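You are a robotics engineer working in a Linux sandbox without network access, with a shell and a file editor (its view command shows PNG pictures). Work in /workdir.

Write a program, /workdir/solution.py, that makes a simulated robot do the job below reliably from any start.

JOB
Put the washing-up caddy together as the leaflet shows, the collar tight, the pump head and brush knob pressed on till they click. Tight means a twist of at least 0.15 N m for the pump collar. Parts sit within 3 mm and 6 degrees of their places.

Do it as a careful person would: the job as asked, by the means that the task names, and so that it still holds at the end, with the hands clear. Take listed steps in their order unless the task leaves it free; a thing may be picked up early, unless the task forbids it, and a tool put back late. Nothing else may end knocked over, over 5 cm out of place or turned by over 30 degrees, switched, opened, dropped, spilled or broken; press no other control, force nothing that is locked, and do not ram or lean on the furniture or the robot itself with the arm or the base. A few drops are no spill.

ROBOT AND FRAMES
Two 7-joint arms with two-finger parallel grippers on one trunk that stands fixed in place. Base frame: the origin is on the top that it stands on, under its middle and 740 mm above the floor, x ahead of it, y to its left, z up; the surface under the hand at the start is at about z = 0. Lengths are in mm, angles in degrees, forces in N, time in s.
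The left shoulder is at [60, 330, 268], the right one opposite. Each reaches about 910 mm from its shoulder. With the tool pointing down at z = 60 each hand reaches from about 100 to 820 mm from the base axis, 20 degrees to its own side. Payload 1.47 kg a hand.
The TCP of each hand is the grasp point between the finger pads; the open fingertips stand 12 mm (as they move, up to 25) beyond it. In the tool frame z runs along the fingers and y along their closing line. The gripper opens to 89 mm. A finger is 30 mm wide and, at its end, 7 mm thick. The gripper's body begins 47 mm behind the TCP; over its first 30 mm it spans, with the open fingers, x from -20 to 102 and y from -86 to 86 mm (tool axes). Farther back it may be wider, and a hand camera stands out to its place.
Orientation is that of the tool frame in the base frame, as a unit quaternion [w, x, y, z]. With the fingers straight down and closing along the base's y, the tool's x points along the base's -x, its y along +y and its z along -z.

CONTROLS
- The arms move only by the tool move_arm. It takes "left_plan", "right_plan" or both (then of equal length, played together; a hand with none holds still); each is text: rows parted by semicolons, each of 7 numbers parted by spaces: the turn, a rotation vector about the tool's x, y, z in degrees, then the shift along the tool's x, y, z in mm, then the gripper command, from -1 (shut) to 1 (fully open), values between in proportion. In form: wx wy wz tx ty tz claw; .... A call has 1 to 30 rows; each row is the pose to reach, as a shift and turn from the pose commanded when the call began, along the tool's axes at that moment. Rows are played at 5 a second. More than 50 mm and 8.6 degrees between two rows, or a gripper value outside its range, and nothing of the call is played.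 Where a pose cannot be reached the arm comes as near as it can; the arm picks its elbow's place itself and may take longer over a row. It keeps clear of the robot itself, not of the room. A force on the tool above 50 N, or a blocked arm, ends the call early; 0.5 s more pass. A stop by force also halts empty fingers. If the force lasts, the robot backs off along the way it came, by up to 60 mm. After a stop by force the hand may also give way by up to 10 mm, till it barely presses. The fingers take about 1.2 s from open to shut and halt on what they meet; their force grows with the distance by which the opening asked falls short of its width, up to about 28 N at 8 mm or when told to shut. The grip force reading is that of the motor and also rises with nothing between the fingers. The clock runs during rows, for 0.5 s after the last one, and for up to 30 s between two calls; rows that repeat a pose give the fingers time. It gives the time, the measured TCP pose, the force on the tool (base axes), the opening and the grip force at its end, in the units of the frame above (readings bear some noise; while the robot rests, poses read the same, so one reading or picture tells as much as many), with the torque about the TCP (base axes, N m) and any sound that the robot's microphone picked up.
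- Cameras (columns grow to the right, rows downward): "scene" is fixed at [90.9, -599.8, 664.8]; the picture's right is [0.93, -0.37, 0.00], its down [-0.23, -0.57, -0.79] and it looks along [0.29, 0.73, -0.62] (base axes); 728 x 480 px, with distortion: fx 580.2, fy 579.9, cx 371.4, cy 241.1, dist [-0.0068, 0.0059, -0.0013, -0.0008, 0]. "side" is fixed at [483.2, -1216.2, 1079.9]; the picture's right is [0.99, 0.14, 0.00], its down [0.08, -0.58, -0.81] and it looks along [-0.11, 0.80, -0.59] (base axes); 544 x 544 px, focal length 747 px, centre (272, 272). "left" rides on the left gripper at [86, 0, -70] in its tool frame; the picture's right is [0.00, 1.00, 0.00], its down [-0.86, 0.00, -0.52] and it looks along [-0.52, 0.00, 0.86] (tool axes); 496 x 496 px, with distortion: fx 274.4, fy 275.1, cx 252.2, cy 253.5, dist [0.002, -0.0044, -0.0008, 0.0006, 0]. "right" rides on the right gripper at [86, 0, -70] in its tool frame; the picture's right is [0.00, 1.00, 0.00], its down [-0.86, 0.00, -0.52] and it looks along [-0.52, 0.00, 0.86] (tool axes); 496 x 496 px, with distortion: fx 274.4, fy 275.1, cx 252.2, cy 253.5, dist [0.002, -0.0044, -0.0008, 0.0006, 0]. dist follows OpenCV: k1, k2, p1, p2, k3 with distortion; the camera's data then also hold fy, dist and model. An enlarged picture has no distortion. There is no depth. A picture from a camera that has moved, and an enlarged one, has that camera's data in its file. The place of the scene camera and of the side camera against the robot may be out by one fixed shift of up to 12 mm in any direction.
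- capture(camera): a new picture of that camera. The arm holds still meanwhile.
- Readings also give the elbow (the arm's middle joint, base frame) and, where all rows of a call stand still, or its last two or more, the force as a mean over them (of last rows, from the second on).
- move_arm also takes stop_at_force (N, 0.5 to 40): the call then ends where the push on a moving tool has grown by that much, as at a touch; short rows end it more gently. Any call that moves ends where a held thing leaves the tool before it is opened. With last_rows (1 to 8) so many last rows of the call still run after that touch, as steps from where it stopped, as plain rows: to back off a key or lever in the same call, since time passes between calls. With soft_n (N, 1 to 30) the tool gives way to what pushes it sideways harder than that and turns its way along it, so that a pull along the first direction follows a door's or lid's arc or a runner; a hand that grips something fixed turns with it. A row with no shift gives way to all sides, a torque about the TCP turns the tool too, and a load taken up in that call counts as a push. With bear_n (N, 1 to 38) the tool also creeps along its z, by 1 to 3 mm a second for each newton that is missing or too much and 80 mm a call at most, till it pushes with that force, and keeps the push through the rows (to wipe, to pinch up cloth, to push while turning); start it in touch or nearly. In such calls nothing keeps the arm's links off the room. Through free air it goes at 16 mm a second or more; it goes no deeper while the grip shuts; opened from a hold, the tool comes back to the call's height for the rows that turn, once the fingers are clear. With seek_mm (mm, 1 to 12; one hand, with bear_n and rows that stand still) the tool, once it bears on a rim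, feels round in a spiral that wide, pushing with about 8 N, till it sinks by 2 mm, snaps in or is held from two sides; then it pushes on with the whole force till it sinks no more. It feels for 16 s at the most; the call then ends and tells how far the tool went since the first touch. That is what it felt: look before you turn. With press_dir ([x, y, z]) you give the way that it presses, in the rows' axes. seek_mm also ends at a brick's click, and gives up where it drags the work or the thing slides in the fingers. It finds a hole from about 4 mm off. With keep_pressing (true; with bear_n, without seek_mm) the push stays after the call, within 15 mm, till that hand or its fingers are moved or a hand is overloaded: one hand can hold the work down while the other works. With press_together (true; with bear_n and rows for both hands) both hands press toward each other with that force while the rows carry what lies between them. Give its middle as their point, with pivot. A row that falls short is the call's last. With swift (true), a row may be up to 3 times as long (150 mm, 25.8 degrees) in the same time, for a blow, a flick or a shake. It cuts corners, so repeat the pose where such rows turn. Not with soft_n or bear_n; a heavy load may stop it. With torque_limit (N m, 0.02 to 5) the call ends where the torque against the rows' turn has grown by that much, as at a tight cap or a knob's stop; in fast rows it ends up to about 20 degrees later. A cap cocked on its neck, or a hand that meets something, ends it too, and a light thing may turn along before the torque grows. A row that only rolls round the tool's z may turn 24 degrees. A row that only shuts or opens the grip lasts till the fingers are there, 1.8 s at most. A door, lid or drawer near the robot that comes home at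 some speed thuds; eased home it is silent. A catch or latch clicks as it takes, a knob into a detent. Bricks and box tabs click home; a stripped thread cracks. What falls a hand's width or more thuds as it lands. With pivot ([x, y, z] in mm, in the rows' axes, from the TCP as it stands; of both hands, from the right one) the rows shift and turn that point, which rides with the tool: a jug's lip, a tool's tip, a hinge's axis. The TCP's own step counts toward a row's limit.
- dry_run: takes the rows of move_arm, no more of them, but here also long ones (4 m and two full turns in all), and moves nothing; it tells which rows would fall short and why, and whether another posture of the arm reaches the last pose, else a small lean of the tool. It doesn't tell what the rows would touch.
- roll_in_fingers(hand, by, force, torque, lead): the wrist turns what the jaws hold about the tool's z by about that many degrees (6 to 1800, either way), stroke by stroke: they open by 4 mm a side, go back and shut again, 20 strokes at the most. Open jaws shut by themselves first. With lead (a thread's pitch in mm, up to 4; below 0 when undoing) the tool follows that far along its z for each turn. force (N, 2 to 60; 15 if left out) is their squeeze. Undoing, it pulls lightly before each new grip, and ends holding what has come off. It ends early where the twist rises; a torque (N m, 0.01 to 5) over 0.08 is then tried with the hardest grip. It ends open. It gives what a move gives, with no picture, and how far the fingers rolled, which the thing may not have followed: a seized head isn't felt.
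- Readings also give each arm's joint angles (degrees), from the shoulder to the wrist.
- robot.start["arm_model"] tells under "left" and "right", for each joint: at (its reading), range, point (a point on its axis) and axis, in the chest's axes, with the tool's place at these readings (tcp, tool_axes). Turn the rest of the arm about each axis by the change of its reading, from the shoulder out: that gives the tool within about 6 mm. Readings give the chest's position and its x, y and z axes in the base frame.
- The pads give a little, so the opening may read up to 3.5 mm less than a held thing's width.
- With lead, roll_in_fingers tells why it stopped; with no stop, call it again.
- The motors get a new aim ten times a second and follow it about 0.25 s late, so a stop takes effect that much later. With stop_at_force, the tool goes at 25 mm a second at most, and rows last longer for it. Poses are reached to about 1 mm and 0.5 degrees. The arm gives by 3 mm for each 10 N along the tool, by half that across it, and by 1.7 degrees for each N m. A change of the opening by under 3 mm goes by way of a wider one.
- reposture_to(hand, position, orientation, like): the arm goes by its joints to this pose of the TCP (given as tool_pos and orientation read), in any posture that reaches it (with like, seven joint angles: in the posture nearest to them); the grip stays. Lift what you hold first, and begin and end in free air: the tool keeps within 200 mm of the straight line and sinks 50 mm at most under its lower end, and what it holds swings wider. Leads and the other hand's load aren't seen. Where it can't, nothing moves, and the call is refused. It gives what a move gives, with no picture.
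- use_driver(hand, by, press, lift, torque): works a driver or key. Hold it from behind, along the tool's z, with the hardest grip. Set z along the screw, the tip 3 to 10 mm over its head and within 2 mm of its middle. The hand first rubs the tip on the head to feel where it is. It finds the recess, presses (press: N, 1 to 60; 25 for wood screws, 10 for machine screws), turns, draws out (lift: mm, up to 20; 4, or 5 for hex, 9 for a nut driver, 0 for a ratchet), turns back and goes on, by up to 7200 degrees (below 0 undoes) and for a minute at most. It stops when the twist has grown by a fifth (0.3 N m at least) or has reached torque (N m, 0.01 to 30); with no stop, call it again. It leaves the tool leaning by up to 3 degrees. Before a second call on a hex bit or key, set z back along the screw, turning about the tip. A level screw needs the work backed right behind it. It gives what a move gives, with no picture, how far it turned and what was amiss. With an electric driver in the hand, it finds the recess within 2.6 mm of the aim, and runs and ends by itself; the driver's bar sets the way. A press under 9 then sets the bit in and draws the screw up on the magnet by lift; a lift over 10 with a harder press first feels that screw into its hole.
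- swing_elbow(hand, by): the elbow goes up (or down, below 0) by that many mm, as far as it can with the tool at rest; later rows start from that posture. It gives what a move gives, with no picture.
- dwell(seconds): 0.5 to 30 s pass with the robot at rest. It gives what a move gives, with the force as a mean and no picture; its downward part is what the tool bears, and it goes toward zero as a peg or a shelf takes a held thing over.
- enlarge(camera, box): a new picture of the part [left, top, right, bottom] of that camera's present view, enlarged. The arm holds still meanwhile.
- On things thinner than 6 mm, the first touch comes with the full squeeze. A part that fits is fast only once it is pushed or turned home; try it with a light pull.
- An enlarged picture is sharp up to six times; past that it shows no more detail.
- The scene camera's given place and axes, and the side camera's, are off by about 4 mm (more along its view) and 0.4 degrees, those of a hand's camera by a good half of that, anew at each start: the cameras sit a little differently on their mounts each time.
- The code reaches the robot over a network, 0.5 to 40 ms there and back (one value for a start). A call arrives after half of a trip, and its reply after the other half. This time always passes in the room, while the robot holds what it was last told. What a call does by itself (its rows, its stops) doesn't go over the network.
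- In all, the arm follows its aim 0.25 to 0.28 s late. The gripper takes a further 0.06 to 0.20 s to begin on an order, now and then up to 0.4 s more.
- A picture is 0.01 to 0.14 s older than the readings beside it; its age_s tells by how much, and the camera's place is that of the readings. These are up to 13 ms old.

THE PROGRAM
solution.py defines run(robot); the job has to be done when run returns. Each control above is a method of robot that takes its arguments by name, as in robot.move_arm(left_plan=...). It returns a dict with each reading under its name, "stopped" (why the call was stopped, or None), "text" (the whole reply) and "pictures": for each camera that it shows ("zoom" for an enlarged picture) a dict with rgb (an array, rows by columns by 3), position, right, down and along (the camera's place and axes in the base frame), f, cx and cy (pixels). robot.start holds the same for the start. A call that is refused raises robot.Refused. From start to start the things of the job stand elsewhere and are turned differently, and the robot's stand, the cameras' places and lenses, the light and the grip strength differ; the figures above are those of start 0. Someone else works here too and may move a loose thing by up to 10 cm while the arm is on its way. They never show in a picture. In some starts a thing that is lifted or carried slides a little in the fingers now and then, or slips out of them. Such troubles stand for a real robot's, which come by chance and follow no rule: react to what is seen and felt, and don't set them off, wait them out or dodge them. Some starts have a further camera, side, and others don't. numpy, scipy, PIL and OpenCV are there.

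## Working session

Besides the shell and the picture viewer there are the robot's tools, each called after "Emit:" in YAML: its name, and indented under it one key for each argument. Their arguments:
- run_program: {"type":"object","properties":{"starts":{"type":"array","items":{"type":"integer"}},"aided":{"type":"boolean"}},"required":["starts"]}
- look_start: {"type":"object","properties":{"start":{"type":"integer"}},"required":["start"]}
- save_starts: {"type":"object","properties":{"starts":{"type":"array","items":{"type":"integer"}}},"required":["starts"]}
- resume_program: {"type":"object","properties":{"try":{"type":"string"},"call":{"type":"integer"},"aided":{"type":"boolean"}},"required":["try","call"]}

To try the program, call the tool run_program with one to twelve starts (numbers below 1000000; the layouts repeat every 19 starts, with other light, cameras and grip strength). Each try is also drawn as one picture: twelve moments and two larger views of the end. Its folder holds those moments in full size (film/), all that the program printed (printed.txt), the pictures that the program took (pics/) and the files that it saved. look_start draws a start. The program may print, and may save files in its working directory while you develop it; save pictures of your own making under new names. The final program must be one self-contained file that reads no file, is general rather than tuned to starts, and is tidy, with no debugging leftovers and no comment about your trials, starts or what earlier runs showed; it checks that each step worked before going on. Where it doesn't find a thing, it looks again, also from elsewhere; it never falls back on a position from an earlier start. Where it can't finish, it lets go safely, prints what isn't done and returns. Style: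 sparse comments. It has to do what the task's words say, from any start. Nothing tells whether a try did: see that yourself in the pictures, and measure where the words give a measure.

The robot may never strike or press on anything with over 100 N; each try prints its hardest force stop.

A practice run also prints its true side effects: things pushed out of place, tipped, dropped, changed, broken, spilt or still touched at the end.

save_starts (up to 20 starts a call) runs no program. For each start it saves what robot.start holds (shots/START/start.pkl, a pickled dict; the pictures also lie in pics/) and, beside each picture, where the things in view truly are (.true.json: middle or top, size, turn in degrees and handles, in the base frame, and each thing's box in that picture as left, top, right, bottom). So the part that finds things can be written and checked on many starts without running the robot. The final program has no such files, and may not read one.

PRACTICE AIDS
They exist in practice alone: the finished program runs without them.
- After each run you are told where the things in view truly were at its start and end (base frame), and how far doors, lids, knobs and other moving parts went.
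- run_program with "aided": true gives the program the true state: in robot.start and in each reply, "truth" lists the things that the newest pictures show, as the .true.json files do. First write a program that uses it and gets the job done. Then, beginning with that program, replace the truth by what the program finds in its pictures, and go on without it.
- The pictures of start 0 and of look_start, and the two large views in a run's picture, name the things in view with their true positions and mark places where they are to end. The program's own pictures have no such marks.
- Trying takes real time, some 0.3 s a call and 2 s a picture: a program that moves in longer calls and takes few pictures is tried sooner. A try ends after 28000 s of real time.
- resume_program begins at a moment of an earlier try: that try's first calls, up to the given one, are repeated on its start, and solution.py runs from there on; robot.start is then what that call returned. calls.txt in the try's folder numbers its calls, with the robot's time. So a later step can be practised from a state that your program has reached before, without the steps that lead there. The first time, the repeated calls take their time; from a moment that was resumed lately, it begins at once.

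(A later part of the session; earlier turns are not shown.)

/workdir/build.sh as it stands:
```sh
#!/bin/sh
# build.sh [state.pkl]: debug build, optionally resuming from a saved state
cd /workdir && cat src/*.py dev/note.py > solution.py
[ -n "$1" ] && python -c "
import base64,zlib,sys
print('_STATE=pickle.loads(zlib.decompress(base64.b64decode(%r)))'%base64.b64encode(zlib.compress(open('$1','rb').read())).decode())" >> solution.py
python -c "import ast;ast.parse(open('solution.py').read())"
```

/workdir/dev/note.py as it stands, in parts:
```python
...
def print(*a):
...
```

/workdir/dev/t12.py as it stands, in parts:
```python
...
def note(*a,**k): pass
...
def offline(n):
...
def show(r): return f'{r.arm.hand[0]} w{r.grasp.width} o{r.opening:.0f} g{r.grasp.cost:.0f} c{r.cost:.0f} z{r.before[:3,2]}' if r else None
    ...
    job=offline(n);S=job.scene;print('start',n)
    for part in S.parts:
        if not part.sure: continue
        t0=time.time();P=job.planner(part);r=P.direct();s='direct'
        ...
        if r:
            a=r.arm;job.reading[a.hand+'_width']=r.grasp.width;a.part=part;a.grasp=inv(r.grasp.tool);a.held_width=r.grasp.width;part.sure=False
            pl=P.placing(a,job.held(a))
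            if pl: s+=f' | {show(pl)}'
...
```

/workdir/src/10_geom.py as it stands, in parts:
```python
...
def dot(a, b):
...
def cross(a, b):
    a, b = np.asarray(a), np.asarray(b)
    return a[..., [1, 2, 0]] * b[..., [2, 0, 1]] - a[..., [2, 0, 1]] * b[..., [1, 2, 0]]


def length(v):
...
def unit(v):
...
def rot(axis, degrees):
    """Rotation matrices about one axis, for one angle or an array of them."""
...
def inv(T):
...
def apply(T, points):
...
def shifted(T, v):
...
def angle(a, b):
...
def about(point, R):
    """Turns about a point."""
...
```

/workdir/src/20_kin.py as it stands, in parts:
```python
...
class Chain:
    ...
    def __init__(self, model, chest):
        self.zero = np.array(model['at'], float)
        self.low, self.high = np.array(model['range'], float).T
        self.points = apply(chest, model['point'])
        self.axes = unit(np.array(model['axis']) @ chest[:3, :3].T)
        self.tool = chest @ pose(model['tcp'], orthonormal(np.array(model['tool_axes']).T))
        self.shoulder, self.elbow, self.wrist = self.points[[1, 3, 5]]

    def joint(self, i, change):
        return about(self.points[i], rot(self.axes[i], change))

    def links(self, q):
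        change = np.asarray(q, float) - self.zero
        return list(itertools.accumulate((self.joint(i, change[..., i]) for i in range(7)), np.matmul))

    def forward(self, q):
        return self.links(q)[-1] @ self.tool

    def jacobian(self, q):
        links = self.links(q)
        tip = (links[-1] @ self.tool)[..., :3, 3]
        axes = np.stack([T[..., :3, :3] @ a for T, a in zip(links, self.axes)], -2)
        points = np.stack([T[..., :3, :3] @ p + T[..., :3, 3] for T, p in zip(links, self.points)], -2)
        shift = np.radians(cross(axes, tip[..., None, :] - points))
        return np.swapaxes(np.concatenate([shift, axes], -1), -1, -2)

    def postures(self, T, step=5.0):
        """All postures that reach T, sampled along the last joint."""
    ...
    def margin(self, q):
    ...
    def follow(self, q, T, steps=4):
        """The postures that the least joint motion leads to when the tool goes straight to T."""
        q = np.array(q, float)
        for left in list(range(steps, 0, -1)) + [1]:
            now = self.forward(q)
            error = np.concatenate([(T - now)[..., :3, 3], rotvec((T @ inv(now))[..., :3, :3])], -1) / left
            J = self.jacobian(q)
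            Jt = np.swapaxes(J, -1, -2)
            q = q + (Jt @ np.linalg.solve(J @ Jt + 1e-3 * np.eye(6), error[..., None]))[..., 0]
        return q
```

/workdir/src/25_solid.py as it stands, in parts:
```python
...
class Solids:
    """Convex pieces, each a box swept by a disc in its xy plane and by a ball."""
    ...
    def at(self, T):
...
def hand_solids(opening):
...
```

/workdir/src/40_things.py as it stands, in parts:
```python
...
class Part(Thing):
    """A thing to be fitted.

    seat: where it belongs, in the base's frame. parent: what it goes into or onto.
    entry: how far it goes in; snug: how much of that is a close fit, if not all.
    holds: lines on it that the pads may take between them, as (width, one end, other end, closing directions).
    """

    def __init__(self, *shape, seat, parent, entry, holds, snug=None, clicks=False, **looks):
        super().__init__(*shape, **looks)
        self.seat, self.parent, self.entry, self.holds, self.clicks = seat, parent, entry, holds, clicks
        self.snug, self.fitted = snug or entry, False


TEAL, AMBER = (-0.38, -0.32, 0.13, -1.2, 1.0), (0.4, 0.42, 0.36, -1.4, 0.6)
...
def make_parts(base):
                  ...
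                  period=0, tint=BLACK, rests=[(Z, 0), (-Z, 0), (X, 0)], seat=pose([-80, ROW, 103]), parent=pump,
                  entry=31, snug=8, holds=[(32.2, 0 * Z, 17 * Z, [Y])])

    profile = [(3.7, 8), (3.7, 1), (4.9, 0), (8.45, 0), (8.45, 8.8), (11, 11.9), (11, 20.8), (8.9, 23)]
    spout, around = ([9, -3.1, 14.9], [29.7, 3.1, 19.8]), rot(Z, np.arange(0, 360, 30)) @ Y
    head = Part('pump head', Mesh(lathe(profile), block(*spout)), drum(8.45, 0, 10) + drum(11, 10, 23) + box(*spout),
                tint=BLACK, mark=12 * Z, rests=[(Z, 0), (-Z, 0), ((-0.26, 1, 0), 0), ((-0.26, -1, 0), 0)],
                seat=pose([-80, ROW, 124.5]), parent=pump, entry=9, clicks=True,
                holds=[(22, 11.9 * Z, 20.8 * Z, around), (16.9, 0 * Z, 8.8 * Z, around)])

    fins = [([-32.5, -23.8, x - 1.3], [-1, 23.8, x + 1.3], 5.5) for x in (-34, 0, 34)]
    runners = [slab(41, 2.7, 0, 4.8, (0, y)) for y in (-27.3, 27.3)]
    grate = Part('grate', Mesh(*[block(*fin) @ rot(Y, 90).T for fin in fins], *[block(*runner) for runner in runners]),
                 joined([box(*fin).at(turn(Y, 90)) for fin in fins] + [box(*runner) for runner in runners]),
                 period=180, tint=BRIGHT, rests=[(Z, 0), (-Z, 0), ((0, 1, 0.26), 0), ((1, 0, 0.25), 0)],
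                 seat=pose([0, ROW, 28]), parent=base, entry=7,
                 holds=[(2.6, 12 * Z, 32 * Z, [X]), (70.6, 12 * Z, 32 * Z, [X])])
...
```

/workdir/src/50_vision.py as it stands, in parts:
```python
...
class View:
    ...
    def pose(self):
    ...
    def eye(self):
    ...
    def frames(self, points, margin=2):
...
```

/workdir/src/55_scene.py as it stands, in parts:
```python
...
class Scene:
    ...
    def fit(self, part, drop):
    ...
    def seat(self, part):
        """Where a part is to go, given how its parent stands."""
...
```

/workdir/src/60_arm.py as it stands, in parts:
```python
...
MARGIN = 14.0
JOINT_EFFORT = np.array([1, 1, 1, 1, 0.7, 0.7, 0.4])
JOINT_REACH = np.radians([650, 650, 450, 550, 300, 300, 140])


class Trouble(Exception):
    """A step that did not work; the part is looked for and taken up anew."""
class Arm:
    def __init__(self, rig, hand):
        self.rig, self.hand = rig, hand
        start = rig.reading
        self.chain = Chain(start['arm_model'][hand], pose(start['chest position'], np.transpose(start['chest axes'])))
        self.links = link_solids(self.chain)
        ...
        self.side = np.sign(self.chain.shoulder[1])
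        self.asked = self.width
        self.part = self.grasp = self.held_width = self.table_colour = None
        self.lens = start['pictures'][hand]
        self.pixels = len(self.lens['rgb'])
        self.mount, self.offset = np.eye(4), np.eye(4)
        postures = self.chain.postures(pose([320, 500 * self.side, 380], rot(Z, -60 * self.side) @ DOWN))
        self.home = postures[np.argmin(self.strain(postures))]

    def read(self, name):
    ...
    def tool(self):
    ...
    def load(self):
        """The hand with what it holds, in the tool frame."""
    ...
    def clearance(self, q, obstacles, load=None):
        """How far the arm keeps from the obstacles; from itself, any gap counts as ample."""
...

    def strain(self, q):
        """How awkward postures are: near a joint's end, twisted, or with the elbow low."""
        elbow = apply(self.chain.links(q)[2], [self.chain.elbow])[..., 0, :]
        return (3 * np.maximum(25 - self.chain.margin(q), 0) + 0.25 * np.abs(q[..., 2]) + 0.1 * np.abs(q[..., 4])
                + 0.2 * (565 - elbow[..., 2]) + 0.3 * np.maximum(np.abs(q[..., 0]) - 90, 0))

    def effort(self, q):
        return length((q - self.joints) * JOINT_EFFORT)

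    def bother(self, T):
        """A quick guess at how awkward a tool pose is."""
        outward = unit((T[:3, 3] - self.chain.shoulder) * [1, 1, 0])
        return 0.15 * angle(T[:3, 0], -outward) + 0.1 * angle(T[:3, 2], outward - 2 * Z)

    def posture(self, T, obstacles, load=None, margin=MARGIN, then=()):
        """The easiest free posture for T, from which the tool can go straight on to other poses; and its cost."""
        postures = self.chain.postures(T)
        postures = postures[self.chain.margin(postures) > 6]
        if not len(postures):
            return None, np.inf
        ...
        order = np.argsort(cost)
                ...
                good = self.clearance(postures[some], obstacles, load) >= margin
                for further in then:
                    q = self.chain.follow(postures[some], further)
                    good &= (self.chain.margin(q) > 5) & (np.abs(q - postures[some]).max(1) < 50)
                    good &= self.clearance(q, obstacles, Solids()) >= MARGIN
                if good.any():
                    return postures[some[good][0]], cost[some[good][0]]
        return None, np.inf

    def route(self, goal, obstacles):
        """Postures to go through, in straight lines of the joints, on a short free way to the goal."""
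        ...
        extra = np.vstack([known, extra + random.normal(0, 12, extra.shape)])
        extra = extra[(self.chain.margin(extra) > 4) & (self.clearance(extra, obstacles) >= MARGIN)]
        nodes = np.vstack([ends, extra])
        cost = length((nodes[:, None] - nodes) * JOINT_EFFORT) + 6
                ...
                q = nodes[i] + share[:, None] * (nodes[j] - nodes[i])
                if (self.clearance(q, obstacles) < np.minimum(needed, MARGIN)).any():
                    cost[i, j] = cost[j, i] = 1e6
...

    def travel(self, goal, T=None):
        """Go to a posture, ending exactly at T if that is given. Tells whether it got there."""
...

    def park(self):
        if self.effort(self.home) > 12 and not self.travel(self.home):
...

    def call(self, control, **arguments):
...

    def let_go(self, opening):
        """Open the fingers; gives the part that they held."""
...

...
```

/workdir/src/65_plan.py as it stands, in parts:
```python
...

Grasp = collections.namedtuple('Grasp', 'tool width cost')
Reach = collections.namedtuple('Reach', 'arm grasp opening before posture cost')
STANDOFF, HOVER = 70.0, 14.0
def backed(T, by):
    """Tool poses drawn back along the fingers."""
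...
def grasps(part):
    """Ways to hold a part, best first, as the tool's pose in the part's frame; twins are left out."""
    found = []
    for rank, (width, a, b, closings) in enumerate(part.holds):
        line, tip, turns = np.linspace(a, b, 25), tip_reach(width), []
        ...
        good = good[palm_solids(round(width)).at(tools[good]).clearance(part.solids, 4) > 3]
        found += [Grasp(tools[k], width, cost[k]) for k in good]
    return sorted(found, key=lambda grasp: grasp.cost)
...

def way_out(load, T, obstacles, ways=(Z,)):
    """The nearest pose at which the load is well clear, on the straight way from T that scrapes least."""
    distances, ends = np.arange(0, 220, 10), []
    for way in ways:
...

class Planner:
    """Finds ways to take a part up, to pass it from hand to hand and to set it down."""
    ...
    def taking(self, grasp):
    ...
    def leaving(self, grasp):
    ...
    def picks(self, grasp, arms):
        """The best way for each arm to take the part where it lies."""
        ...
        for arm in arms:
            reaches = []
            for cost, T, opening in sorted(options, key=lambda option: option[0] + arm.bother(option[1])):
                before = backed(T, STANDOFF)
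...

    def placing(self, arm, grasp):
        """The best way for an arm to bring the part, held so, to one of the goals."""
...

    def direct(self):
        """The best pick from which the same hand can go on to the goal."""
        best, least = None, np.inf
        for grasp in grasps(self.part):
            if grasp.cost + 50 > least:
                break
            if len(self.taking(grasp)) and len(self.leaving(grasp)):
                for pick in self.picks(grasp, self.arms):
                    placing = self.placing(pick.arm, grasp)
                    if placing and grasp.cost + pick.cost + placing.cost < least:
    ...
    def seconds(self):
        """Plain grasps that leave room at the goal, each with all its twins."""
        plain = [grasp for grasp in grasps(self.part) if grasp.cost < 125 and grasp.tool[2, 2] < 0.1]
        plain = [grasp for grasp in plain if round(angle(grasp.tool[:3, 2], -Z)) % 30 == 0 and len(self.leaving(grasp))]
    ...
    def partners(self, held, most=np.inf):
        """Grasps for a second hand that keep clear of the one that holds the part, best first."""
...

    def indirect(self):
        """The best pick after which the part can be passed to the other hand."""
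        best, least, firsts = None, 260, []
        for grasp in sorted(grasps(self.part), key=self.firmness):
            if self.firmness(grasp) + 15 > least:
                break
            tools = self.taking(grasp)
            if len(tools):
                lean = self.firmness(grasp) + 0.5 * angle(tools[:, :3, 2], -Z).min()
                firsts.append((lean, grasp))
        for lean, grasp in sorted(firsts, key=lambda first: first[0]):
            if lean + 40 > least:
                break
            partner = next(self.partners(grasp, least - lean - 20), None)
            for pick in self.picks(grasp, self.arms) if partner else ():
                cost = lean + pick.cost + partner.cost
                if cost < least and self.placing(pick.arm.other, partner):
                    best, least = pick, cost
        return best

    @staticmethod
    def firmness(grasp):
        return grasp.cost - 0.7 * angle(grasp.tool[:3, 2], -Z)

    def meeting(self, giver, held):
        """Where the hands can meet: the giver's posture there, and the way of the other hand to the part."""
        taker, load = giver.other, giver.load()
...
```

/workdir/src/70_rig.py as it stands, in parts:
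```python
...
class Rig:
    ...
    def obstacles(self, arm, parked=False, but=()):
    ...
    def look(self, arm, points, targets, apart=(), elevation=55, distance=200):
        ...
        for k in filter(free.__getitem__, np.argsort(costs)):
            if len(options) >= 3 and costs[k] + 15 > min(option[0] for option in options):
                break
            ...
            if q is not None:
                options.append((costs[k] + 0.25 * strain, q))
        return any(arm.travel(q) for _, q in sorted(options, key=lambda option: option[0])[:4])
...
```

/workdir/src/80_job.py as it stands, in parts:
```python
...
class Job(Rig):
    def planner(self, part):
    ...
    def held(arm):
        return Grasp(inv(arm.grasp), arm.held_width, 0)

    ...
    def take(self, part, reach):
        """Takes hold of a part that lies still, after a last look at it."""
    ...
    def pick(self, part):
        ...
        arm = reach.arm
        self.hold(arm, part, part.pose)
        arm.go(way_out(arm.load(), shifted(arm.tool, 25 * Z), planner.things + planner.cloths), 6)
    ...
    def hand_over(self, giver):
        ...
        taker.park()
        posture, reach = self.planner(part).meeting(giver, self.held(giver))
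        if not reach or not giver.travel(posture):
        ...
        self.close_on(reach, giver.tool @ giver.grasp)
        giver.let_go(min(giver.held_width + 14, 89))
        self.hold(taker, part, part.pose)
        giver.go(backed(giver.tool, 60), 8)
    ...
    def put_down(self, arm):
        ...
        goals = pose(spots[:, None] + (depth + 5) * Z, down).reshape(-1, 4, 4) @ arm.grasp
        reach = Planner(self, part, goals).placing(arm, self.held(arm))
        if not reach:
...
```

```bash
cd /workdir; python - <<'E'
p='src/60_arm.py';s=open(p).read()
a=s.index("    def strain(self, q):");b=s.index("    def posture(self")
s=s[:a]+'''    def strain(self, q):
        """How awkward postures are: near a joint's end, twisted, or with the elbow low."""
        elbow = apply(self.chain.links(q)[2], [self.chain.elbow])[..., 0, :]
        twist = np.abs(q[..., [0, 2, 4]])
        return (3 * np.maximum(25 - self.chain.margin(q), 0) + 0.2 * (565 - elbow[..., 2])
                + twist @ [0, 0.25, 0.1] + np.maximum(twist - [90, 55, 75], 0) @ [0.3, 0.5, 1.0])

    def effort(self, q):
        return length((q - self.joints) * JOINT_EFFORT)

    def bother(self, T):
        """A quick guess at how awkward a tool pose is."""
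        outward = unit((T[:3, 3] - self.chain.shoulder) * [1, 1, 0])
        return (0.3 * max(angle(T[:3, 0], outward) - 105, 0) + 0.02 * angle(T[:3, 0], self.tool[:3, 0])
                + 0.1 * angle(T[:3, 2], outward - 2 * Z))

'''+s[b:]
s=s.replace('''        postures = postures[self.chain.margin(postures) > 6]
''','''        postures = postures[(self.chain.margin(postures) > 6) & self.allowed(postures)]
''')
s=s.replace('''        extra = extra[(self.chain.margin(extra) > 4) & (self.clearance(extra, obstacles) >= MARGIN)]
''','''        extra = extra[(self.chain.margin(extra) > 4) & (self.clearance(extra, obstacles) >= MARGIN)]
''')
s=s.replace('''                if (self.clearance(q, obstacles) < np.minimum(needed, MARGIN)).any():''','''                if (self.clearance(q, obstacles) < np.minimum(needed, MARGIN)).any() or not self.allowed(q[1:]).all():''')
s=s.replace('''    def strain(self, q):''','''    def allowed(self, q):
        """Which postures are unlike those that the robot would not take."""
        return (np.abs(q[:, None] - self.refused).max(2) > 4).all(1)

    def strain(self, q):''')
s=s.replace('''        self.mount, self.offset = np.eye(4), np.eye(4)
''','''        self.mount, self.offset, self.refused = np.eye(4), np.eye(4), np.zeros((0, 7))
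''')
a=s.index("    def travel(self");b=s.index("    def park(self")
s=s[:a]+'''    def reposture(self, q, T):
        """Goes straight by the joints to q, which reaches T; what the robot refuses is tried in halves."""
        try:
            reply = self.call('reposture_to', hand=self.hand, position=T[:3, 3].tolist(), like=q.tolist(),
                              orientation=np.roll(Rotation.from_matrix(T[:3, :3]).as_quat(), 1).tolist())
        except self.rig.robot.Refused as refusal:
            note('refused', self.hand, q.round(), refusal)
            if self.effort(q) > 15:
                half = (self.joints + q) / 2
                return self.reposture(half, self.chain.forward(half)) and self.reposture(q, T)
            self.refused = np.vstack([self.refused, q])
            return False
        if reply['stopped']:
            raise Trouble(f'the {self.hand} arm was stopped on its way: {reply["stopped"]}')
        return np.abs(self.joints - q).max() < 20

    def travel(self, goal, T=None):
        """Goes to a posture, ending exactly at T if that is given. Tells whether it got there."""
        for _ in range(3):
            way = self.route(goal, self.rig.obstacles(self))
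            if way is None:
                break
            stops = [a + share * (b - a) for a, b in zip(way, way[1:])
                     for share in np.linspace(0, 1, int(np.max(np.abs(b - a) * JOINT_EFFORT) / 45) + 2)[1:]]
            if all(self.reposture(q, T if q is stops[-1] and T is not None else self.chain.forward(q)) for q in stops):
                return True
        return False

'''+s[b:]
open(p,'w').write(s)

p='src/65_plan.py';s=open(p).read()
s=s.replace('''class Planner:''','''def cheapest(reaches):
    """The best of the first few; more are tried while all are costly."""
    best = None
    for count, reach in enumerate(filter(None, reaches), 1):
        best = min(best or reach, reach, key=lambda each: each.cost)
        if count >= 8 or best.cost < 14 + 6 * count:
            break
    return best


class Planner:''')
a=s.index("        found = []\n        for arm in arms:");b=s.index("    def placing(self")
s=s[:a]+'''
        def reaches(arm):
            for cost, T, opening in sorted(options, key=lambda option: option[0] + arm.bother(option[1])):
                before = backed(T, STANDOFF)
                q, strain = arm.posture(before, self.room[arm] + lying, hand_solids(opening), then=[T, shifted(T, 45 * Z)])
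                if q is not None:
                    yield Reach(arm, grasp._replace(tool=inv(self.part.pose) @ T), opening, before, q, cost + 0.4 * strain)

        return list(filter(None, (cheapest(reaches(arm)) for arm in arms)))

'''+s[b:]
a=s.index("        reaches = []\n        for cost, T in sorted(zip(");b=s.index("    def direct(self")
s=s[:a]+'''
        def reaches():
            for cost, T in sorted(zip(5 * np.maximum(7 - room[room > 2], 0), tools[room > 2]),
                                  key=lambda option: option[0] + arm.bother(option[1])):
                before = way_out(load, shifted(T, (self.part.entry + HOVER) * Z), self.things + self.cloths)
                q, strain = arm.posture(before, self.room[arm], load, then=[T, backed(T, STANDOFF)])
                if q is not None:
                    yield Reach(arm, grasp._replace(tool=T), opening, before, q, cost + 0.4 * strain)

        return cheapest(reaches())

'''+s[b:]
open(p,'w').write(s)
p='src/70_rig.py';s=open(p).read()
s=s.replace("if len(options) >= 3 and costs[k] + 15 > min(option[0] for option in options):","if len(options) >= 12 or len(options) >= 2 and costs[k] + 20 > min(option[0] for option in options):")
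s=s.replace("options.append((costs[k] + 0.25 * strain, q))","options.append((costs[k] + 0.35 * strain, q))")
open(p,'w').write(s)
E
sed -i 's/^def show(r).*/def show(r): return f"{r.arm.hand[0]} w{r.grasp.width} o{r.opening:.0f} g{r.grasp.cost:.0f} c{r.cost:.0f} z{r.before[:3,2]} q{r.posture.round().astype(int)}" if r else None/' dev/t12.py
timeout 550 python dev/t12.py 3 | cut -c1-230; ./build.sh
```

```text
start 3
  bottle     527 direct l w51.4 o65 g0 c8 z[-0. -0. -1.] q[  9 -30   2 156   1  54  82] tcp[ 0.   0.  77.9] | l w51.4 o61 g0 c12 z[-0.  0. -1.] q[ 58 -18  12 151   5  47  57] 0.2s
  pump       363 direct l w12.1 o26 g2 c6 z[-0. -0. -1.] q[ 12 -15   8 136   2  58 102] tcp[ -0.     0.   114.92] | l w12.1 o22 g0 c27 z[-0. -0. -1.] q[ 60 -26   9 139   4  67 102] 0.4s
  collar     996 direct r w32.2 o46 g5 c21 z[ 0. -0. -1.] q[ 68  34   3  89  -2  57 -88] tcp[ 0.   -0.   26.04] | r w32.2 o42 g0 c26 z[-0.  0. -1.] q[ 61 -18   9 143   4  55  92] 0.4s
  pump head  3676 direct r w22 o36 g0 c13 z[ 0.  0. -1.] q[ 38  22   0 110   0  48 137] tcp[-0.    0.   34.31] | r w22 o32 g0 c14 z[ 0. -0. -1.] q[  61  -19    9  142    4   57 -103] 0.7s
  grate      1160 direct r w2.6 o17 g11 c10 z[-0.26  0.   -0.97] q[  3 -20   7 153   6  61   7] tcp[-0.    2.71 32.1 ] | r w2.6 o13 g0 c35 z[ 0.04  0.26 -0.97] q[ 53 -24   3 151  12  40 147] 0.3s
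  brush head 433 direct r w47 o61 g0 c7 z[-0.  0. -1.] q[ 15 -19   1 153   1  46  47] tcp[ 0.    0.   39.55] | r w47 o57 g0 c26 z[-0.  0. -1.] q[ 67   2 -18 138   1  40  87] 0.3s
  knob       922 direct r w36 o50 g0 c7 z[-0.  0. -1.] q[  2 -22  -3 156  -2  46  27] tcp[-0.   -0.   36.76] | r w36 o46 g0 c12 z[-0.  0. -1.] q[  9  -1  40 137   1  44 102] 0.2s
  rail       4913 direct r w6 o20 g0 c5 z[-0.  0. -1.] q[  0 -16   7 135   2  60  97] tcp[  0.    -0.   140.37] | r w6 o16 g0 c11 z[-0. -0. -1.] q[ 62  -4  -4 127   0  58  67] 0.3s
```

```bash
cd /workdir; python - <<'E'
p='src/40_things.py';s=open(p).read()
s=s.replace('''    holds: lines on it that the pads may take between them, as (width, one end, other end, closing directions).
    """

    def __init__(self, *shape, seat, parent, entry, holds, snug=None, clicks=False, **looks):
        super().__init__(*shape, **looks)
        self.seat, self.parent, self.entry, self.holds, self.clicks = seat, parent, entry, holds, clicks
        self.snug, self.fitted = snug or entry, False
''','''    holds: lines on it that the pads may take between them, as (width, one end, other end, closing directions).
    handles: the like, good for lifting it but not for fitting it.
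    """

    def __init__(self, *shape, seat, parent, entry, holds, handles=(), snug=None, clicks=False, **looks):
        super().__init__(*shape, **looks)
        self.seat, self.parent, self.entry, self.snug, self.clicks = seat, parent, entry, snug or entry, clicks
        self.holds, self.handles, self.fitted = holds, handles, False
''')
s=s.replace('''(16.9, 0 * Z, 8.8 * Z, around)])''','''(16.9, 0 * Z, 8.8 * Z, around)],
                handles=[(4.9, [13, 0, 17.3], [29, 0, 17.3], [Z])])''')
open(p,'w').write(s)
p='src/65_plan.py';s=open(p).read()
s=s.replace("'tool width cost')","'tool width cost firm')")
s=s.replace("in enumerate(part.holds):","in enumerate([*part.holds, *part.handles]):")
s=s.replace("Grasp(tools[k], width, cost[k])","Grasp(tools[k], width, cost[k], rank < len(part.holds))")
s=s.replace("            if len(self.taking(grasp)) and len(self.leaving(grasp)):","            if grasp.firm and len(self.taking(grasp)) and len(self.leaving(grasp)):")
s=s.replace("if grasp.cost < 125 and grasp.tool[2, 2] < 0.1]","if grasp.firm and grasp.cost < 125 and grasp.tool[2, 2] < 0.1]")
a=s.index("    def indirect(self");b=s.index("    def meeting(self")
s=s[:a]+'''    def indirect(self):
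        """The best pick after which the part can be passed to the other hand."""
        firsts, found = [], []
        for grasp in grasps(self.part):
            slip = grasp.cost - 0.7 * angle(grasp.tool[:3, 2], -Z)
            tools = self.taking(grasp) if slip < 130 else ()
            if len(tools):
                firsts.append((slip + 0.8 * angle(tools[:, :3, 2], -Z).min(), grasp))
        for own, grasp in sorted(firsts, key=lambda first: first[0]):
            least = min([cost for cost, _ in found], default=300)
            if own + 40 > least or len(found) >= 6:
                break
            partner = next(self.partners(grasp, least - own - 20), None)
            for pick in self.picks(grasp, self.arms) if partner else ():
                if self.placing(pick.arm.other, partner):
                    found.append((own + pick.cost + partner.cost, pick))
        return min(found, key=lambda option: option[0], default=(0, None))[1]

'''+s[b:]
open(p,'w').write(s)
p='src/80_job.py';s=open(p).read()
s=s.replace('''    @staticmethod
    def held(arm):
        return Grasp(inv(arm.grasp), arm.held_width, 0)

''','')
s=s.replace('''    @staticmethod
    def hold(arm, part, T):
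        grasp = inv(arm.tool) @ T
        arm.part, arm.grasp, arm.held_width = part, grasp, arm.width

''','')
s=s.replace("self.hold(arm, part, part.pose)","arm.hold(part, reach.grasp.firm)").replace("self.hold(taker, part, part.pose)","taker.hold(part, reach.grasp.firm)")
s=s.replace("self.held(giver)","giver.held").replace("self.held(arm)","arm.held")
s=s.replace("reach = self.planner(part).placing(arm, arm.held)\n            if reach:","reach = arm.firm and self.planner(part).placing(arm, arm.held)\n            if reach:")
open(p,'w').write(s)
p='src/60_arm.py';s=open(p).read()
s=s.replace("self.part = self.grasp = self.held_width = self.table_colour = None","self.part = self.grasp = self.held_width = self.firm = self.table_colour = None")
s=s.replace('''    def let_go(self''','''    def hold(self, part, firm):
        self.part, self.grasp, self.held_width, self.firm = part, inv(self.tool) @ part.pose, self.width, firm

    @property
    def held(self):
        return Grasp(inv(self.grasp), self.held_width, 0, self.firm)

    def let_go(self''')
s=s.replace('''JOINT_REACH = np.radians([650, 650, 450, 550, 300, 300, 140])
''','''JOINT_REACH = np.radians([650, 650, 450, 550, 300, 300, 140])
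Grasp = collections.namedtuple('Grasp', 'tool width cost firm')
''')
open(p,'w').write(s)
p='src/65_plan.py';s=open(p).read()
s=s.replace("Grasp = collections.namedtuple('Grasp', 'tool width cost firm')\n","")
open(p,'w').write(s)
p='dev/t12.py';s=open(p).read()
s=s.replace("a.held_width=r.grasp.width;","a.held_width=r.grasp.width;a.firm=r.grasp.firm;").replace("pl=P.placing(a,job.held(a))","pl=a.firm and P.placing(a,a.held)").replace("job.held(a)","a.held").replace("    for part in S.parts:\n        if not part.sure","    for part in S.parts[:int(os.environ.get('N',8))]:\n        if not part.sure")
open(p,'w').write(s)
E
(N=4 timeout 550 python dev/t12.py 30 19 | cut -c1-230) > /tmp/a.txt & (N=4 timeout 550 python dev/t12.py 21 31 24| cut -c1-230) > /tmp/b.txt; wait; cat /tmp/a.txt /tmp/b.txt | grep -v -E '^  (bottle|pump  ) .* direct'
```

```text
   pump head tilt 89.99983353097983 0.4645508633373339
start 30
  collar     996 direct r w32.2 o46 g5 c12 z[-0.  0. -1.] q[ 33  16   8 120  -3  44 102] tcp[-0.    0.   26.04] | r w32.2 o42 g0 c28 z[-0.  0. -1.] q[ 69 -32   2 154   1  59 102] 0.3s
  pump head  3970 INDIRECT l w4.9 o19 g114 c11 z[ 0.01 -0.   -1.  ] q[  4  -3  32 144   2  38  27] tcp[21.46 21.46 17.3 ]
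       meet r w22 o36 g17 c132 z[-0.5   0.71 -0.5 ] q[ 13  -6   0 133  53  87  -3] [331.88 -65.94 250.3 ] tcp[-9.53 -5.5  34.31] 3.8s
   collar tilt 38.96296149783566 0.6694462838956969
start 19
  collar     996 direct l w32.2 o46 g45 c9 z[-0.02 -0.16 -0.99] q[ -7  -8 -13 146   9  46  67] tcp[11.02  0.   27.59] | l w32.2 o42 g0 c33 z[ 0.47 -0.16 -0.87] q[ 68 -29  -4 159 -41  36  77] 24.0s
  pump head  3970 direct l w22 o29 g0 c30 z[-0. -0. -1.] q[-29 -33   1 168   1  44  57] tcp[-0.   -0.   34.31] | l w22 o32 g0 c10 z[-0.  0. -1.] q[ 56 -15   0 139   0  56   7] 0.8s
start 21
  collar     996 INDIRECT r w32.2 o46 g128 c69 z[ 0.25  0.43 -0.87] q[ 72  39  -2  97 -18  15  27] tcp[  0.    -0.01 -13.49]
       meet l w32.2 o46 g29 c179 z[-0.26 -0.97  0.  ] q[ -35   12   35  149   72   89 -143] [322.32  89.31 184.2 ] tcp[-5.2  -3.   30.54] 103.2s
  pump head  3970 direct l w22 o36 g0 c13 z[-0.  0. -1.] q[ 70   5  -2 133   0  42  22] tcp[-0.    0.   34.31] | l w22 o32 g0 c9 z[ 0. -0. -1.] q[ 39 -17   6 141   2  57 137] 0.7s
   bottle tilt 89.99402227799435 0.6992351100846372
start 31
  collar     996 direct r w32.2 o46 g5 c15 z[ 0. -0. -1.] q[ 57   8  12 129  -2  44 -93] tcp[ 0.   -0.   26.04] | r w32.2 o42 g0 c27 z[-0.  0. -1.] q[ 71 -27   2 150   1  57 102] 0.3s
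  pump head  3970 INDIRECT r w16.9 o31 g156 c25 z[ 0. -0. -1.] q[65 45  8 71 -6 64 37] tcp[  0.    0.  -16.6]
       meet l w22 o36 g6 c313 z[ 0. -1. -0.] q[ 81 -27 -85 164  77  65 -83] [309.01  94.31 192.41] tcp[-0.    0.   35.81] 3.4s
start 24
  collar     996 INDIRECT r w32.2 o46 g139 c33 z[-0.  0. -1.] q[ 73  62  -1  42   1  76 102] tcp[ -0.    -0.   -12.04]
       meet l w32.2 o46 g71 c205 z[-0.18 -0.97 -0.19] q[ 46 -11 -45 157  73  79  77] [309.78  95.13 200.16] tcp[-3.24  0.   36.12] 3.5s
  pump head  3970 direct l w22 o36 g0 c13 z[ 0.  0. -1.] q[  38  -18   -2  155   -1   43 -143] tcp[-0.    0.   34.31] | l w22 o32 g0 c12 z[-0.  0. -1.] q[ 46  10  10 111  -2  59  -3] 0.7s
```

```bash
cd /workdir; cat > dev/t14.py <<'E'
exec(open('/workdir/dev/t12.py').read().split("if __name__")[0])
import cProfile,pstats
job=offline(int(sys.argv[1]));S=job.scene
for part in S.parts[:2]: part.pose=S.seat(part);S.fit(part,0)
part=S.parts[2];P=job.planner(part);print(part.pose[:3,3]);print(S.cloths.frames[:,:3,3],S.cloths.half)
pr=cProfile.Profile();pr.enable()
t=time.time();r=P.direct();print(show(r),time.time()-t)
if not r:
    op=P.picks
    def pk(g,a):
        r=op(g,a);print(round(time.time()-t),g.tool[:3,3],g.tool[:3,2],[show(x) for x in r]);return r
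    P.picks=pk
    r=P.indirect();print(show(r),time.time()-t)
pr.disable();pstats.Stats(pr).sort_stats('cumtime').print_stats(14)
E
timeout 550 python dev/t14.py 21 | cut -c1-200 > /tmp/a.txt & timeout 550 python dev/t14.py 19 | cut -c1-200 > /tmp/b.txt; wait; head -40 /tmp/a.txt; tail -20 /tmp/a.txt; tail -24 /tmp/b.txt
```

```text
[308.  365.   17.5]
[[ 369.16  406.08   15.  ]
 [ 363.21  477.64   15.  ]
 [ 367.32  551.25   15.  ]
 [ 367.17  404.84   36.  ]
 [ 353.34  470.76   36.  ]
 [ 358.32  538.4    36.  ]
 [ 342.41 -548.18   15.  ]
 [ 380.57 -489.01   15.  ]
 [ 403.14 -435.41   15.  ]
 [ 336.62 -535.07   36.  ]
 [ 372.92 -484.62   36.  ]
 [ 392.61 -439.07   36.  ]] [[42.42 82.92 15.  ]
 [34.97 79.46 15.  ]
 [44.03 60.02 15.  ]
 [41.54 70.54 36.  ]
 [31.01 71.47 36.  ]
 [41.08 53.92 36.  ]
 [45.56 65.9  15.  ]
 [29.76 71.98 15.  ]
 [32.89 76.32 15.  ]
 [39.61 49.6  36.  ]
 [26.3  65.12 36.  ]
 [28.52 62.91 36.  ]]
None 0.6807799339294434
4 [ 0.    0.   -9.04] [-0.  0.  1.] []
6 [  0.     0.   -10.54] [-0.  0.  1.] []
8 [  0.     0.   -12.04] [-0.  0.  1.] []
11 [-6.    0.   -9.04] [-0.  0.  1.] []
13 [ 6.    0.   -9.04] [-0.  0.  1.] []
15 [ -6.     0.   -10.54] [-0.  0.  1.] []
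17 [  6.     0.   -10.54] [-0.  0.  1.] []
19 [  0.     0.   -13.54] [-0.  0.  1.] []
22 [-11.     0.    -9.04] [-0.  0.  1.] []
24 [11.    0.   -9.04] [-0.  0.  1.] []
26 [ -6.     0.   -12.04] [-0.  0.  1.] []
28 [  6.     0.   -12.04] [-0.  0.  1.] []
30 [-11.     0.   -10.54] [-0.  0.  1.] []
32 [ 11.     0.   -10.54] [-0.  0.  1.] []
34 [  0.     0.   -15.04] [-0.  0.  1.] []
   Ordered by: cumulative time
   List reduced from 293 to 14 due to restriction <14>

   ncalls  tottime  percall  cumtime  percall filename:lineno(function)
        1    0.005    0.005  125.261  125.261 /workdir/src/65_plan.py:167(indirect)
       51    0.001    0.000  122.645    2.405 /workdir/dev/t14.py:10(pk)
       51    0.008    0.000  122.624    2.404 /workdir/src/65_plan.py:88(picks)
      108    0.001    0.000  121.875    1.128 /workdir/src/65_plan.py:57(cheapest)
      153    0.000    0.000  121.552    0.794 /workdir/src/65_plan.py:108(<genexpr>)
      114    0.048    0.000  121.551    1.066 /workdir/src/65_plan.py:101(reaches)
     4910    0.460    0.000  120.581    0.025 /workdir/src/60_arm.py:93(posture)
    11644    1.547    0.000   58.278    0.005 /workdir/src/20_kin.py:74(follow)
    17466    0.690    0.000   53.579    0.003 /workdir/src/60_arm.py:62(clearance)
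   154294    2.276    0.000   52.095    0.000 /workdir/src/20_kin.py:33(links)
  1089878    1.045    0.000   50.079    0.000 /workdir/src/20_kin.py:30(joint)
  1234352    0.638    0.000   49.788    0.000 /workdir/src/20_kin.py:35(<genexpr>)
  1116666   13.624    0.000   39.502    0.000 /workdir/src/10_geom.py:36(rot)
   107836    5.738    0.000   34.799    0.000 /workdir/src/25_solid.py:23(clearance)


 [27.94 62.02 36.  ]]
l w32.2 o46 g45 c9 z[-0.02 -0.16 -0.99] q[ -7  -8 -13 146   9  46  67] 29.175923585891724
         19204706 function calls (19203320 primitive calls) in 29.169 seconds

   Ordered by: cumulative time
   List reduced from 283 to 14 due to restriction <14>

   ncalls  tottime  percall  cumtime  percall filename:lineno(function)
        1    0.002    0.002   29.175   29.175 /workdir/src/65_plan.py:128(direct)
       81    0.007    0.000   28.633    0.353 /workdir/src/65_plan.py:88(picks)
      163    0.001    0.000   28.235    0.173 /workdir/src/65_plan.py:57(cheapest)
      243    0.001    0.000   28.123    0.116 /workdir/src/65_plan.py:108(<genexpr>)
      163    0.014    0.000   28.122    0.173 /workdir/src/65_plan.py:101(reaches)
     1342    0.109    0.000   27.858    0.021 /workdir/src/60_arm.py:93(posture)
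     2668    0.352    0.000   13.365    0.005 /workdir/src/20_kin.py:74(follow)
     4002    0.157    0.000   12.199    0.003 /workdir/src/60_arm.py:62(clearance)
    35354    0.522    0.000   12.029    0.000 /workdir/src/20_kin.py:33(links)
   250162    0.243    0.000   11.608    0.000 /workdir/src/20_kin.py:30(joint)
   282832    0.149    0.000   11.499    0.000 /workdir/src/20_kin.py:35(<genexpr>)
   257163    3.187    0.000    9.228    0.000 /workdir/src/10_geom.py:36(rot)
    24866    1.292    0.000    7.895    0.000 /workdir/src/25_solid.py:23(clearance)
    13340    0.702    0.000    5.690    0.000 /workdir/src/20_kin.py:40(jacobian)
```

```bash
cd /workdir; python - <<'E'
p='src/20_kin.py';s=open(p).read()
s=s.replace('''        self.shoulder, self.elbow, self.wrist = self.points[[1, 3, 5]]

    def joint(self, i, change):
        return about(self.points[i], rot(self.axes[i], change))

    def links(self, q):
        change = np.asarray(q, float) - self.zero
        return list(itertools.accumulate((self.joint(i, change[..., i]) for i in range(7)), np.matmul))
''','''        self.shoulder, self.elbow, self.wrist = self.points[[1, 3, 5]]
        self.twists = pose(cross(self.points, self.axes), cross(np.eye(3), self.axes[:, None])) - np.diag([0, 0, 0, 1])

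    def joint(self, i, change):
        a = np.radians(change)[..., None, None]
        return np.eye(4) + np.sin(a) * self.twists[i] + (1 - np.cos(a)) * (self.twists[i] @ self.twists[i])

    def links(self, q):
        turns = self.joint(slice(7), np.asarray(q, float) - self.zero)
        return list(itertools.accumulate(np.moveaxis(turns, -3, 0), np.matmul))
''')
s=s.replace('''        links = self.links(q)
        tip = (links[-1] @ self.tool)[..., :3, 3]
        axes = np.stack([T[..., :3, :3] @ a for T, a in zip(links, self.axes)], -2)
        points = np.stack([T[..., :3, :3] @ p + T[..., :3, 3] for T, p in zip(links, self.points)], -2)
        shift = np.radians(cross(axes, tip[..., None, :] - points))
        return np.swapaxes(np.concatenate([shift, axes], -1), -1, -2)
''','''        links = np.stack(self.links(q), -3)
        tool = links[..., 6, :, :] @ self.tool
        axes = dot(links[..., :3, :3], self.axes[:, None])
        points = dot(links[..., :3, :3], self.points[:, None]) + links[..., :3, 3]
        shift = np.radians(cross(axes, tool[..., None, :3, 3] - points))
        return tool, np.swapaxes(np.concatenate([shift, axes], -1), -1, -2)
''').replace("    def jacobian(self, q):\n","    def jacobian(self, q):\n        \"\"\"The tool's pose, and how it changes with each joint.\"\"\"\n")
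s=s.replace('''            now = self.forward(q)
''','''            now, J = self.jacobian(q)
''').replace('''            J = self.jacobian(q)
''','')
open(p,'w').write(s)
p='src/10_geom.py';s=open(p).read()
s=s.replace('''    return a[..., [1, 2, 0]] * b[..., [2, 0, 1]] - a[..., [2, 0, 1]] * b[..., [1, 2, 0]]''','''    return a.take([1, 2, 0], -1) * b.take([2, 0, 1], -1) - a.take([2, 0, 1], -1) * b.take([1, 2, 0], -1)''')
open(p,'w').write(s)
p='src/60_arm.py';s=open(p).read()
s=s.replace('''                for further in then:
                    q = self.chain.follow(postures[some], further)
                    good &= (self.chain.margin(q) > 5) & (np.abs(q - postures[some]).max(1) < 50)
                    good &= self.clearance(q, obstacles, Solids()) >= MARGIN
''','''                for further in then:
                    if good.any():
                        q = self.chain.follow(postures[some], further)
                        good &= (self.chain.margin(q) > 5) & (np.abs(q - postures[some]).max(1) < 50)
                        good &= self.clearance(q, obstacles, Solids()) >= MARGIN
''')
s=s.replace('''        postures = self.chain.postures(T)
        postures = postures[(self.chain.margin(postures) > 6) & self.allowed(postures)]
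''','''        if load is not None and load.at(T).clearance(obstacles) < margin:
            return None, np.inf
        postures = self.chain.postures(T)
        postures = postures[(self.chain.margin(postures) > 6) & self.allowed(postures)]
''')
open(p,'w').write(s)
p='src/65_plan.py';s=open(p).read()
s=s.replace('''                before = backed(T, STANDOFF)
                q, strain = arm.posture(before, self.room[arm] + lying,''','''                before = way_out(hand_solids(opening), backed(T, STANDOFF), self.things + self.cloths, [-T[:3, 2]], 60)
                q, strain = arm.posture(before, self.room[arm] + lying,''')
s=s.replace('''def way_out(load, T, obstacles, ways=(Z,)):''','''def way_out(load, T, obstacles, ways=(Z,), most=220):''').replace("np.arange(0, 220, 10), []","np.arange(0, most, 10), []")
s=s.replace('''        for grasp in grasps(self.part):
            if grasp.cost + 50 > least:
                break
''','''        for grasp in grasps(self.part):
            if grasp.cost + 50 > least or tries == 0:
                break
''').replace("best, least = None, np.inf\n","best, least, tries = None, np.inf, 25\n").replace('''                for pick in self.picks(grasp, self.arms):
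                    placing = self.placing(pick.arm, grasp)''','''                tries -= best is not None
                for pick in self.picks(grasp, self.arms):
                    placing = self.placing(pick.arm, grasp)''')
open(p,'w').write(s)
E
(N=4 timeout 550 python dev/t12.py 30 19 35| cut -c1-230) > /tmp/a.txt & (N=4 timeout 550 python dev/t12.py 21 25 26 29 37| cut -c1-230) > /tmp/b.txt; wait; cat /tmp/a.txt /tmp/b.txt | grep -v -E ' 0\.[0-9]s$'; ./build.sh
```

```text
   pump head tilt 89.99983353097981 0.4645508633375253
start 30
  pump head  3970 INDIRECT l w4.9 o19 g114 c11 z[ 0.01 -0.   -1.  ] q[  4  -3  32 144   2  38  27] tcp[21.46 21.46 17.3 ]
       meet r w22 o36 g17 c132 z[-0.5   0.71 -0.5 ] q[ 13  -6   0 133  53  87  -3] [331.88 -65.94 250.3 ] tcp[-9.53 -5.5  34.31] 2.8s
   collar tilt 38.962961497823066 0.6694462838953693
start 19
  collar     996 direct l w32.2 o46 g19 c27 z[-0.   -0.41 -0.91] q[ -32   -1    0  136   23   60 -133] tcp[ 4.93  0.   26.89] | l w32.2 o42 g0 c25 z[-0.2  -0.17 -0.97] q[ 42 -14   5 140  20  56  77] 1.1s
   bottle tilt 89.99853191587275 0.5938540351435375
start 35
  bottle     527 INDIRECT l w51.4 o65 g78 c80 z[-0. -0. -1.] q[ -2 -30 -22 164 164 -45 162] tcp[12.4  0.  38.5]
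       meet r w51.4 o65 g0 c142 z[-0.71  0.71 -0.  ] q[ -3  32  11 113  55 107  32] [370.64 -70.64 190.  ] tcp[-0.  -0.  77.9] 2.0s
start 21
  bottle     527 direct r w51.4 o65 g11 c22 z[-0.26 -0.03 -0.97] q[  57   19   17  107    9   61 -118] tcp[ 3.21 -0.   77.48] | r w51.4 o61 g0 c18 z[-0.01  0.26 -0.97] q[ 81   1 -26 136  18  33 -53] 2.7s
  collar     996 INDIRECT l w32.2 o46 g139 c63 z[-0. -0. -1.] q[ -8 -37   0 168   0  49  82] tcp[ -0.    -0.   -12.04]
       meet r w32.2 o46 g71 c180 z[-0.26  0.97  0.  ] q[-14   9  12 150  73  95 112] [314.1  -95.13 189.74] tcp[-3.24  0.   36.12] 3.3s
   bottle tilt 17.918257714246355 0.7447767865645059
start 25
  bottle     527 direct l w51.4 o65 g11 c22 z[-0.12 -0.38 -0.92] q[-55 -39  -6 163   2  78 142] tcp[ 0.    3.21 77.48] | l w51.4 o61 g0 c18 z[ 0.26  0.02 -0.97] q[-15  -3  65 137 -17  36  67] 2.5s
   bottle tilt 18.405031116407756 0.8055075044088326
start 26
   bottle tilt 90.00118727800961 0.5749430204897585
start 29
  bottle     527 direct l w51.4 o65 g74 c15 z[-0.2  -0.16 -0.97] q[-21  27   2  99   4  69  17] tcp[17.73 -0.   58.86] | l w51.4 o61 g0 c62 z[-0.05 -0.96 -0.26] q[ -89   17   79  160   66   64 -158] 1.2s
start 37
```

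Emit:
run_program:
  starts: [3]
  aided: true

```text
start 3: the program ran to its end; ended at 759 s after 375 calls; force stops 0; side effects: none; picture: runs/021_start3/film.png
truly, at the start (base frame, mm): caddy base middle [258.0, 7.0, 18.0], turned -9.0 degrees; square soap bottle middle [351.0, 273.0, 62.0], turned 72.0 degrees; soap pump middle [422.0, 199.0, 74.0], turned -81.0 degrees; sponge grate middle [297.0, -274.0, 40.0], turned -91.0 degrees; brush head middle [377.0, -236.0, 44.0], turned -91.0 degrees; cloth rail middle [441.0, -278.0, 67.0], turned -1.0 degrees; pump collar middle [270.0, 245.0, 23.0], turned 174.0 degrees; pump head middle [488.0, 12.0, 12.0], turned 81.0 degrees; brush knob middle [375.0, -337.0, 43.0], turned 138.0 degrees; rail packing middle [361.0, -276.0, 12.0], turned -91.0 degrees; leaflet middle [615.0, -20.0, 133.0], turned -90.0 degrees; pump packing middle [360.0, 230.0, 24.0], turned -81.0 degrees; yellow baby t-shirt middle [423.0, -479.0, 23.0], its own corners (two of the hem, then the upper outer ends) [[479.0, -528.0, 35.0], [327.0, -530.0, 2.0], [409.0, -384.0, 1.0], [498.0, -511.0, 27.0]], the middle of its top edge [490.0, -525.0, 2.0], 25% lying open
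truly, at the end (base frame, mm): caddy base middle [258.0, 7.0, 18.0], turned -10.0 degrees; square soap bottle middle [178.0, 12.0, 59.0], turned -9.0 degrees; soap pump middle [178.0, 12.0, 77.0], turned -90.0 degrees; sponge grate middle [297.0, -274.0, 40.0], turned -91.0 degrees; brush head middle [377.0, -236.0, 44.0], turned -91.0 degrees; cloth rail middle [441.0, -278.0, 67.0], turned -1.0 degrees; pump collar middle [178.0, 12.0, 103.0], turned 160.0 degrees; pump head middle [187.0, 11.0, 136.0], turned -8.0 degrees; brush knob middle [375.0, -337.0, 43.0], turned 138.0 degrees; yellow baby t-shirt middle [423.0, -479.0, 23.0], its own corners (two of the hem, then the upper outer ends) [[479.0, -528.0, 35.0], [327.0, -530.0, 2.0], [409.0, -384.0, 1.0], [498.0, -511.0, 27.0]], the middle of its top edge [490.0, -525.0, 2.0], 25% lying open; red baby t-shirt middle [423.0, 467.0, 20.0], its own corners (two of the hem, then the upper outer ends) [[379.0, 488.0, 1.0], [411.0, 484.0, 2.0], [361.0, 497.0, 3.0], [454.0, 413.0, 1.0]], the middle of its top edge [430.0, 536.0, 2.0], 28% lying open; rail packing middle [361.0, -276.0, 12.0], turned -91.0 degrees
Trying again: the pump head has shifted in the fingers
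Trying again: the right hand stopped short: None
Stopping: the pump head is not to be found
Not done: pump head, grate, brush head, knob, rail
```

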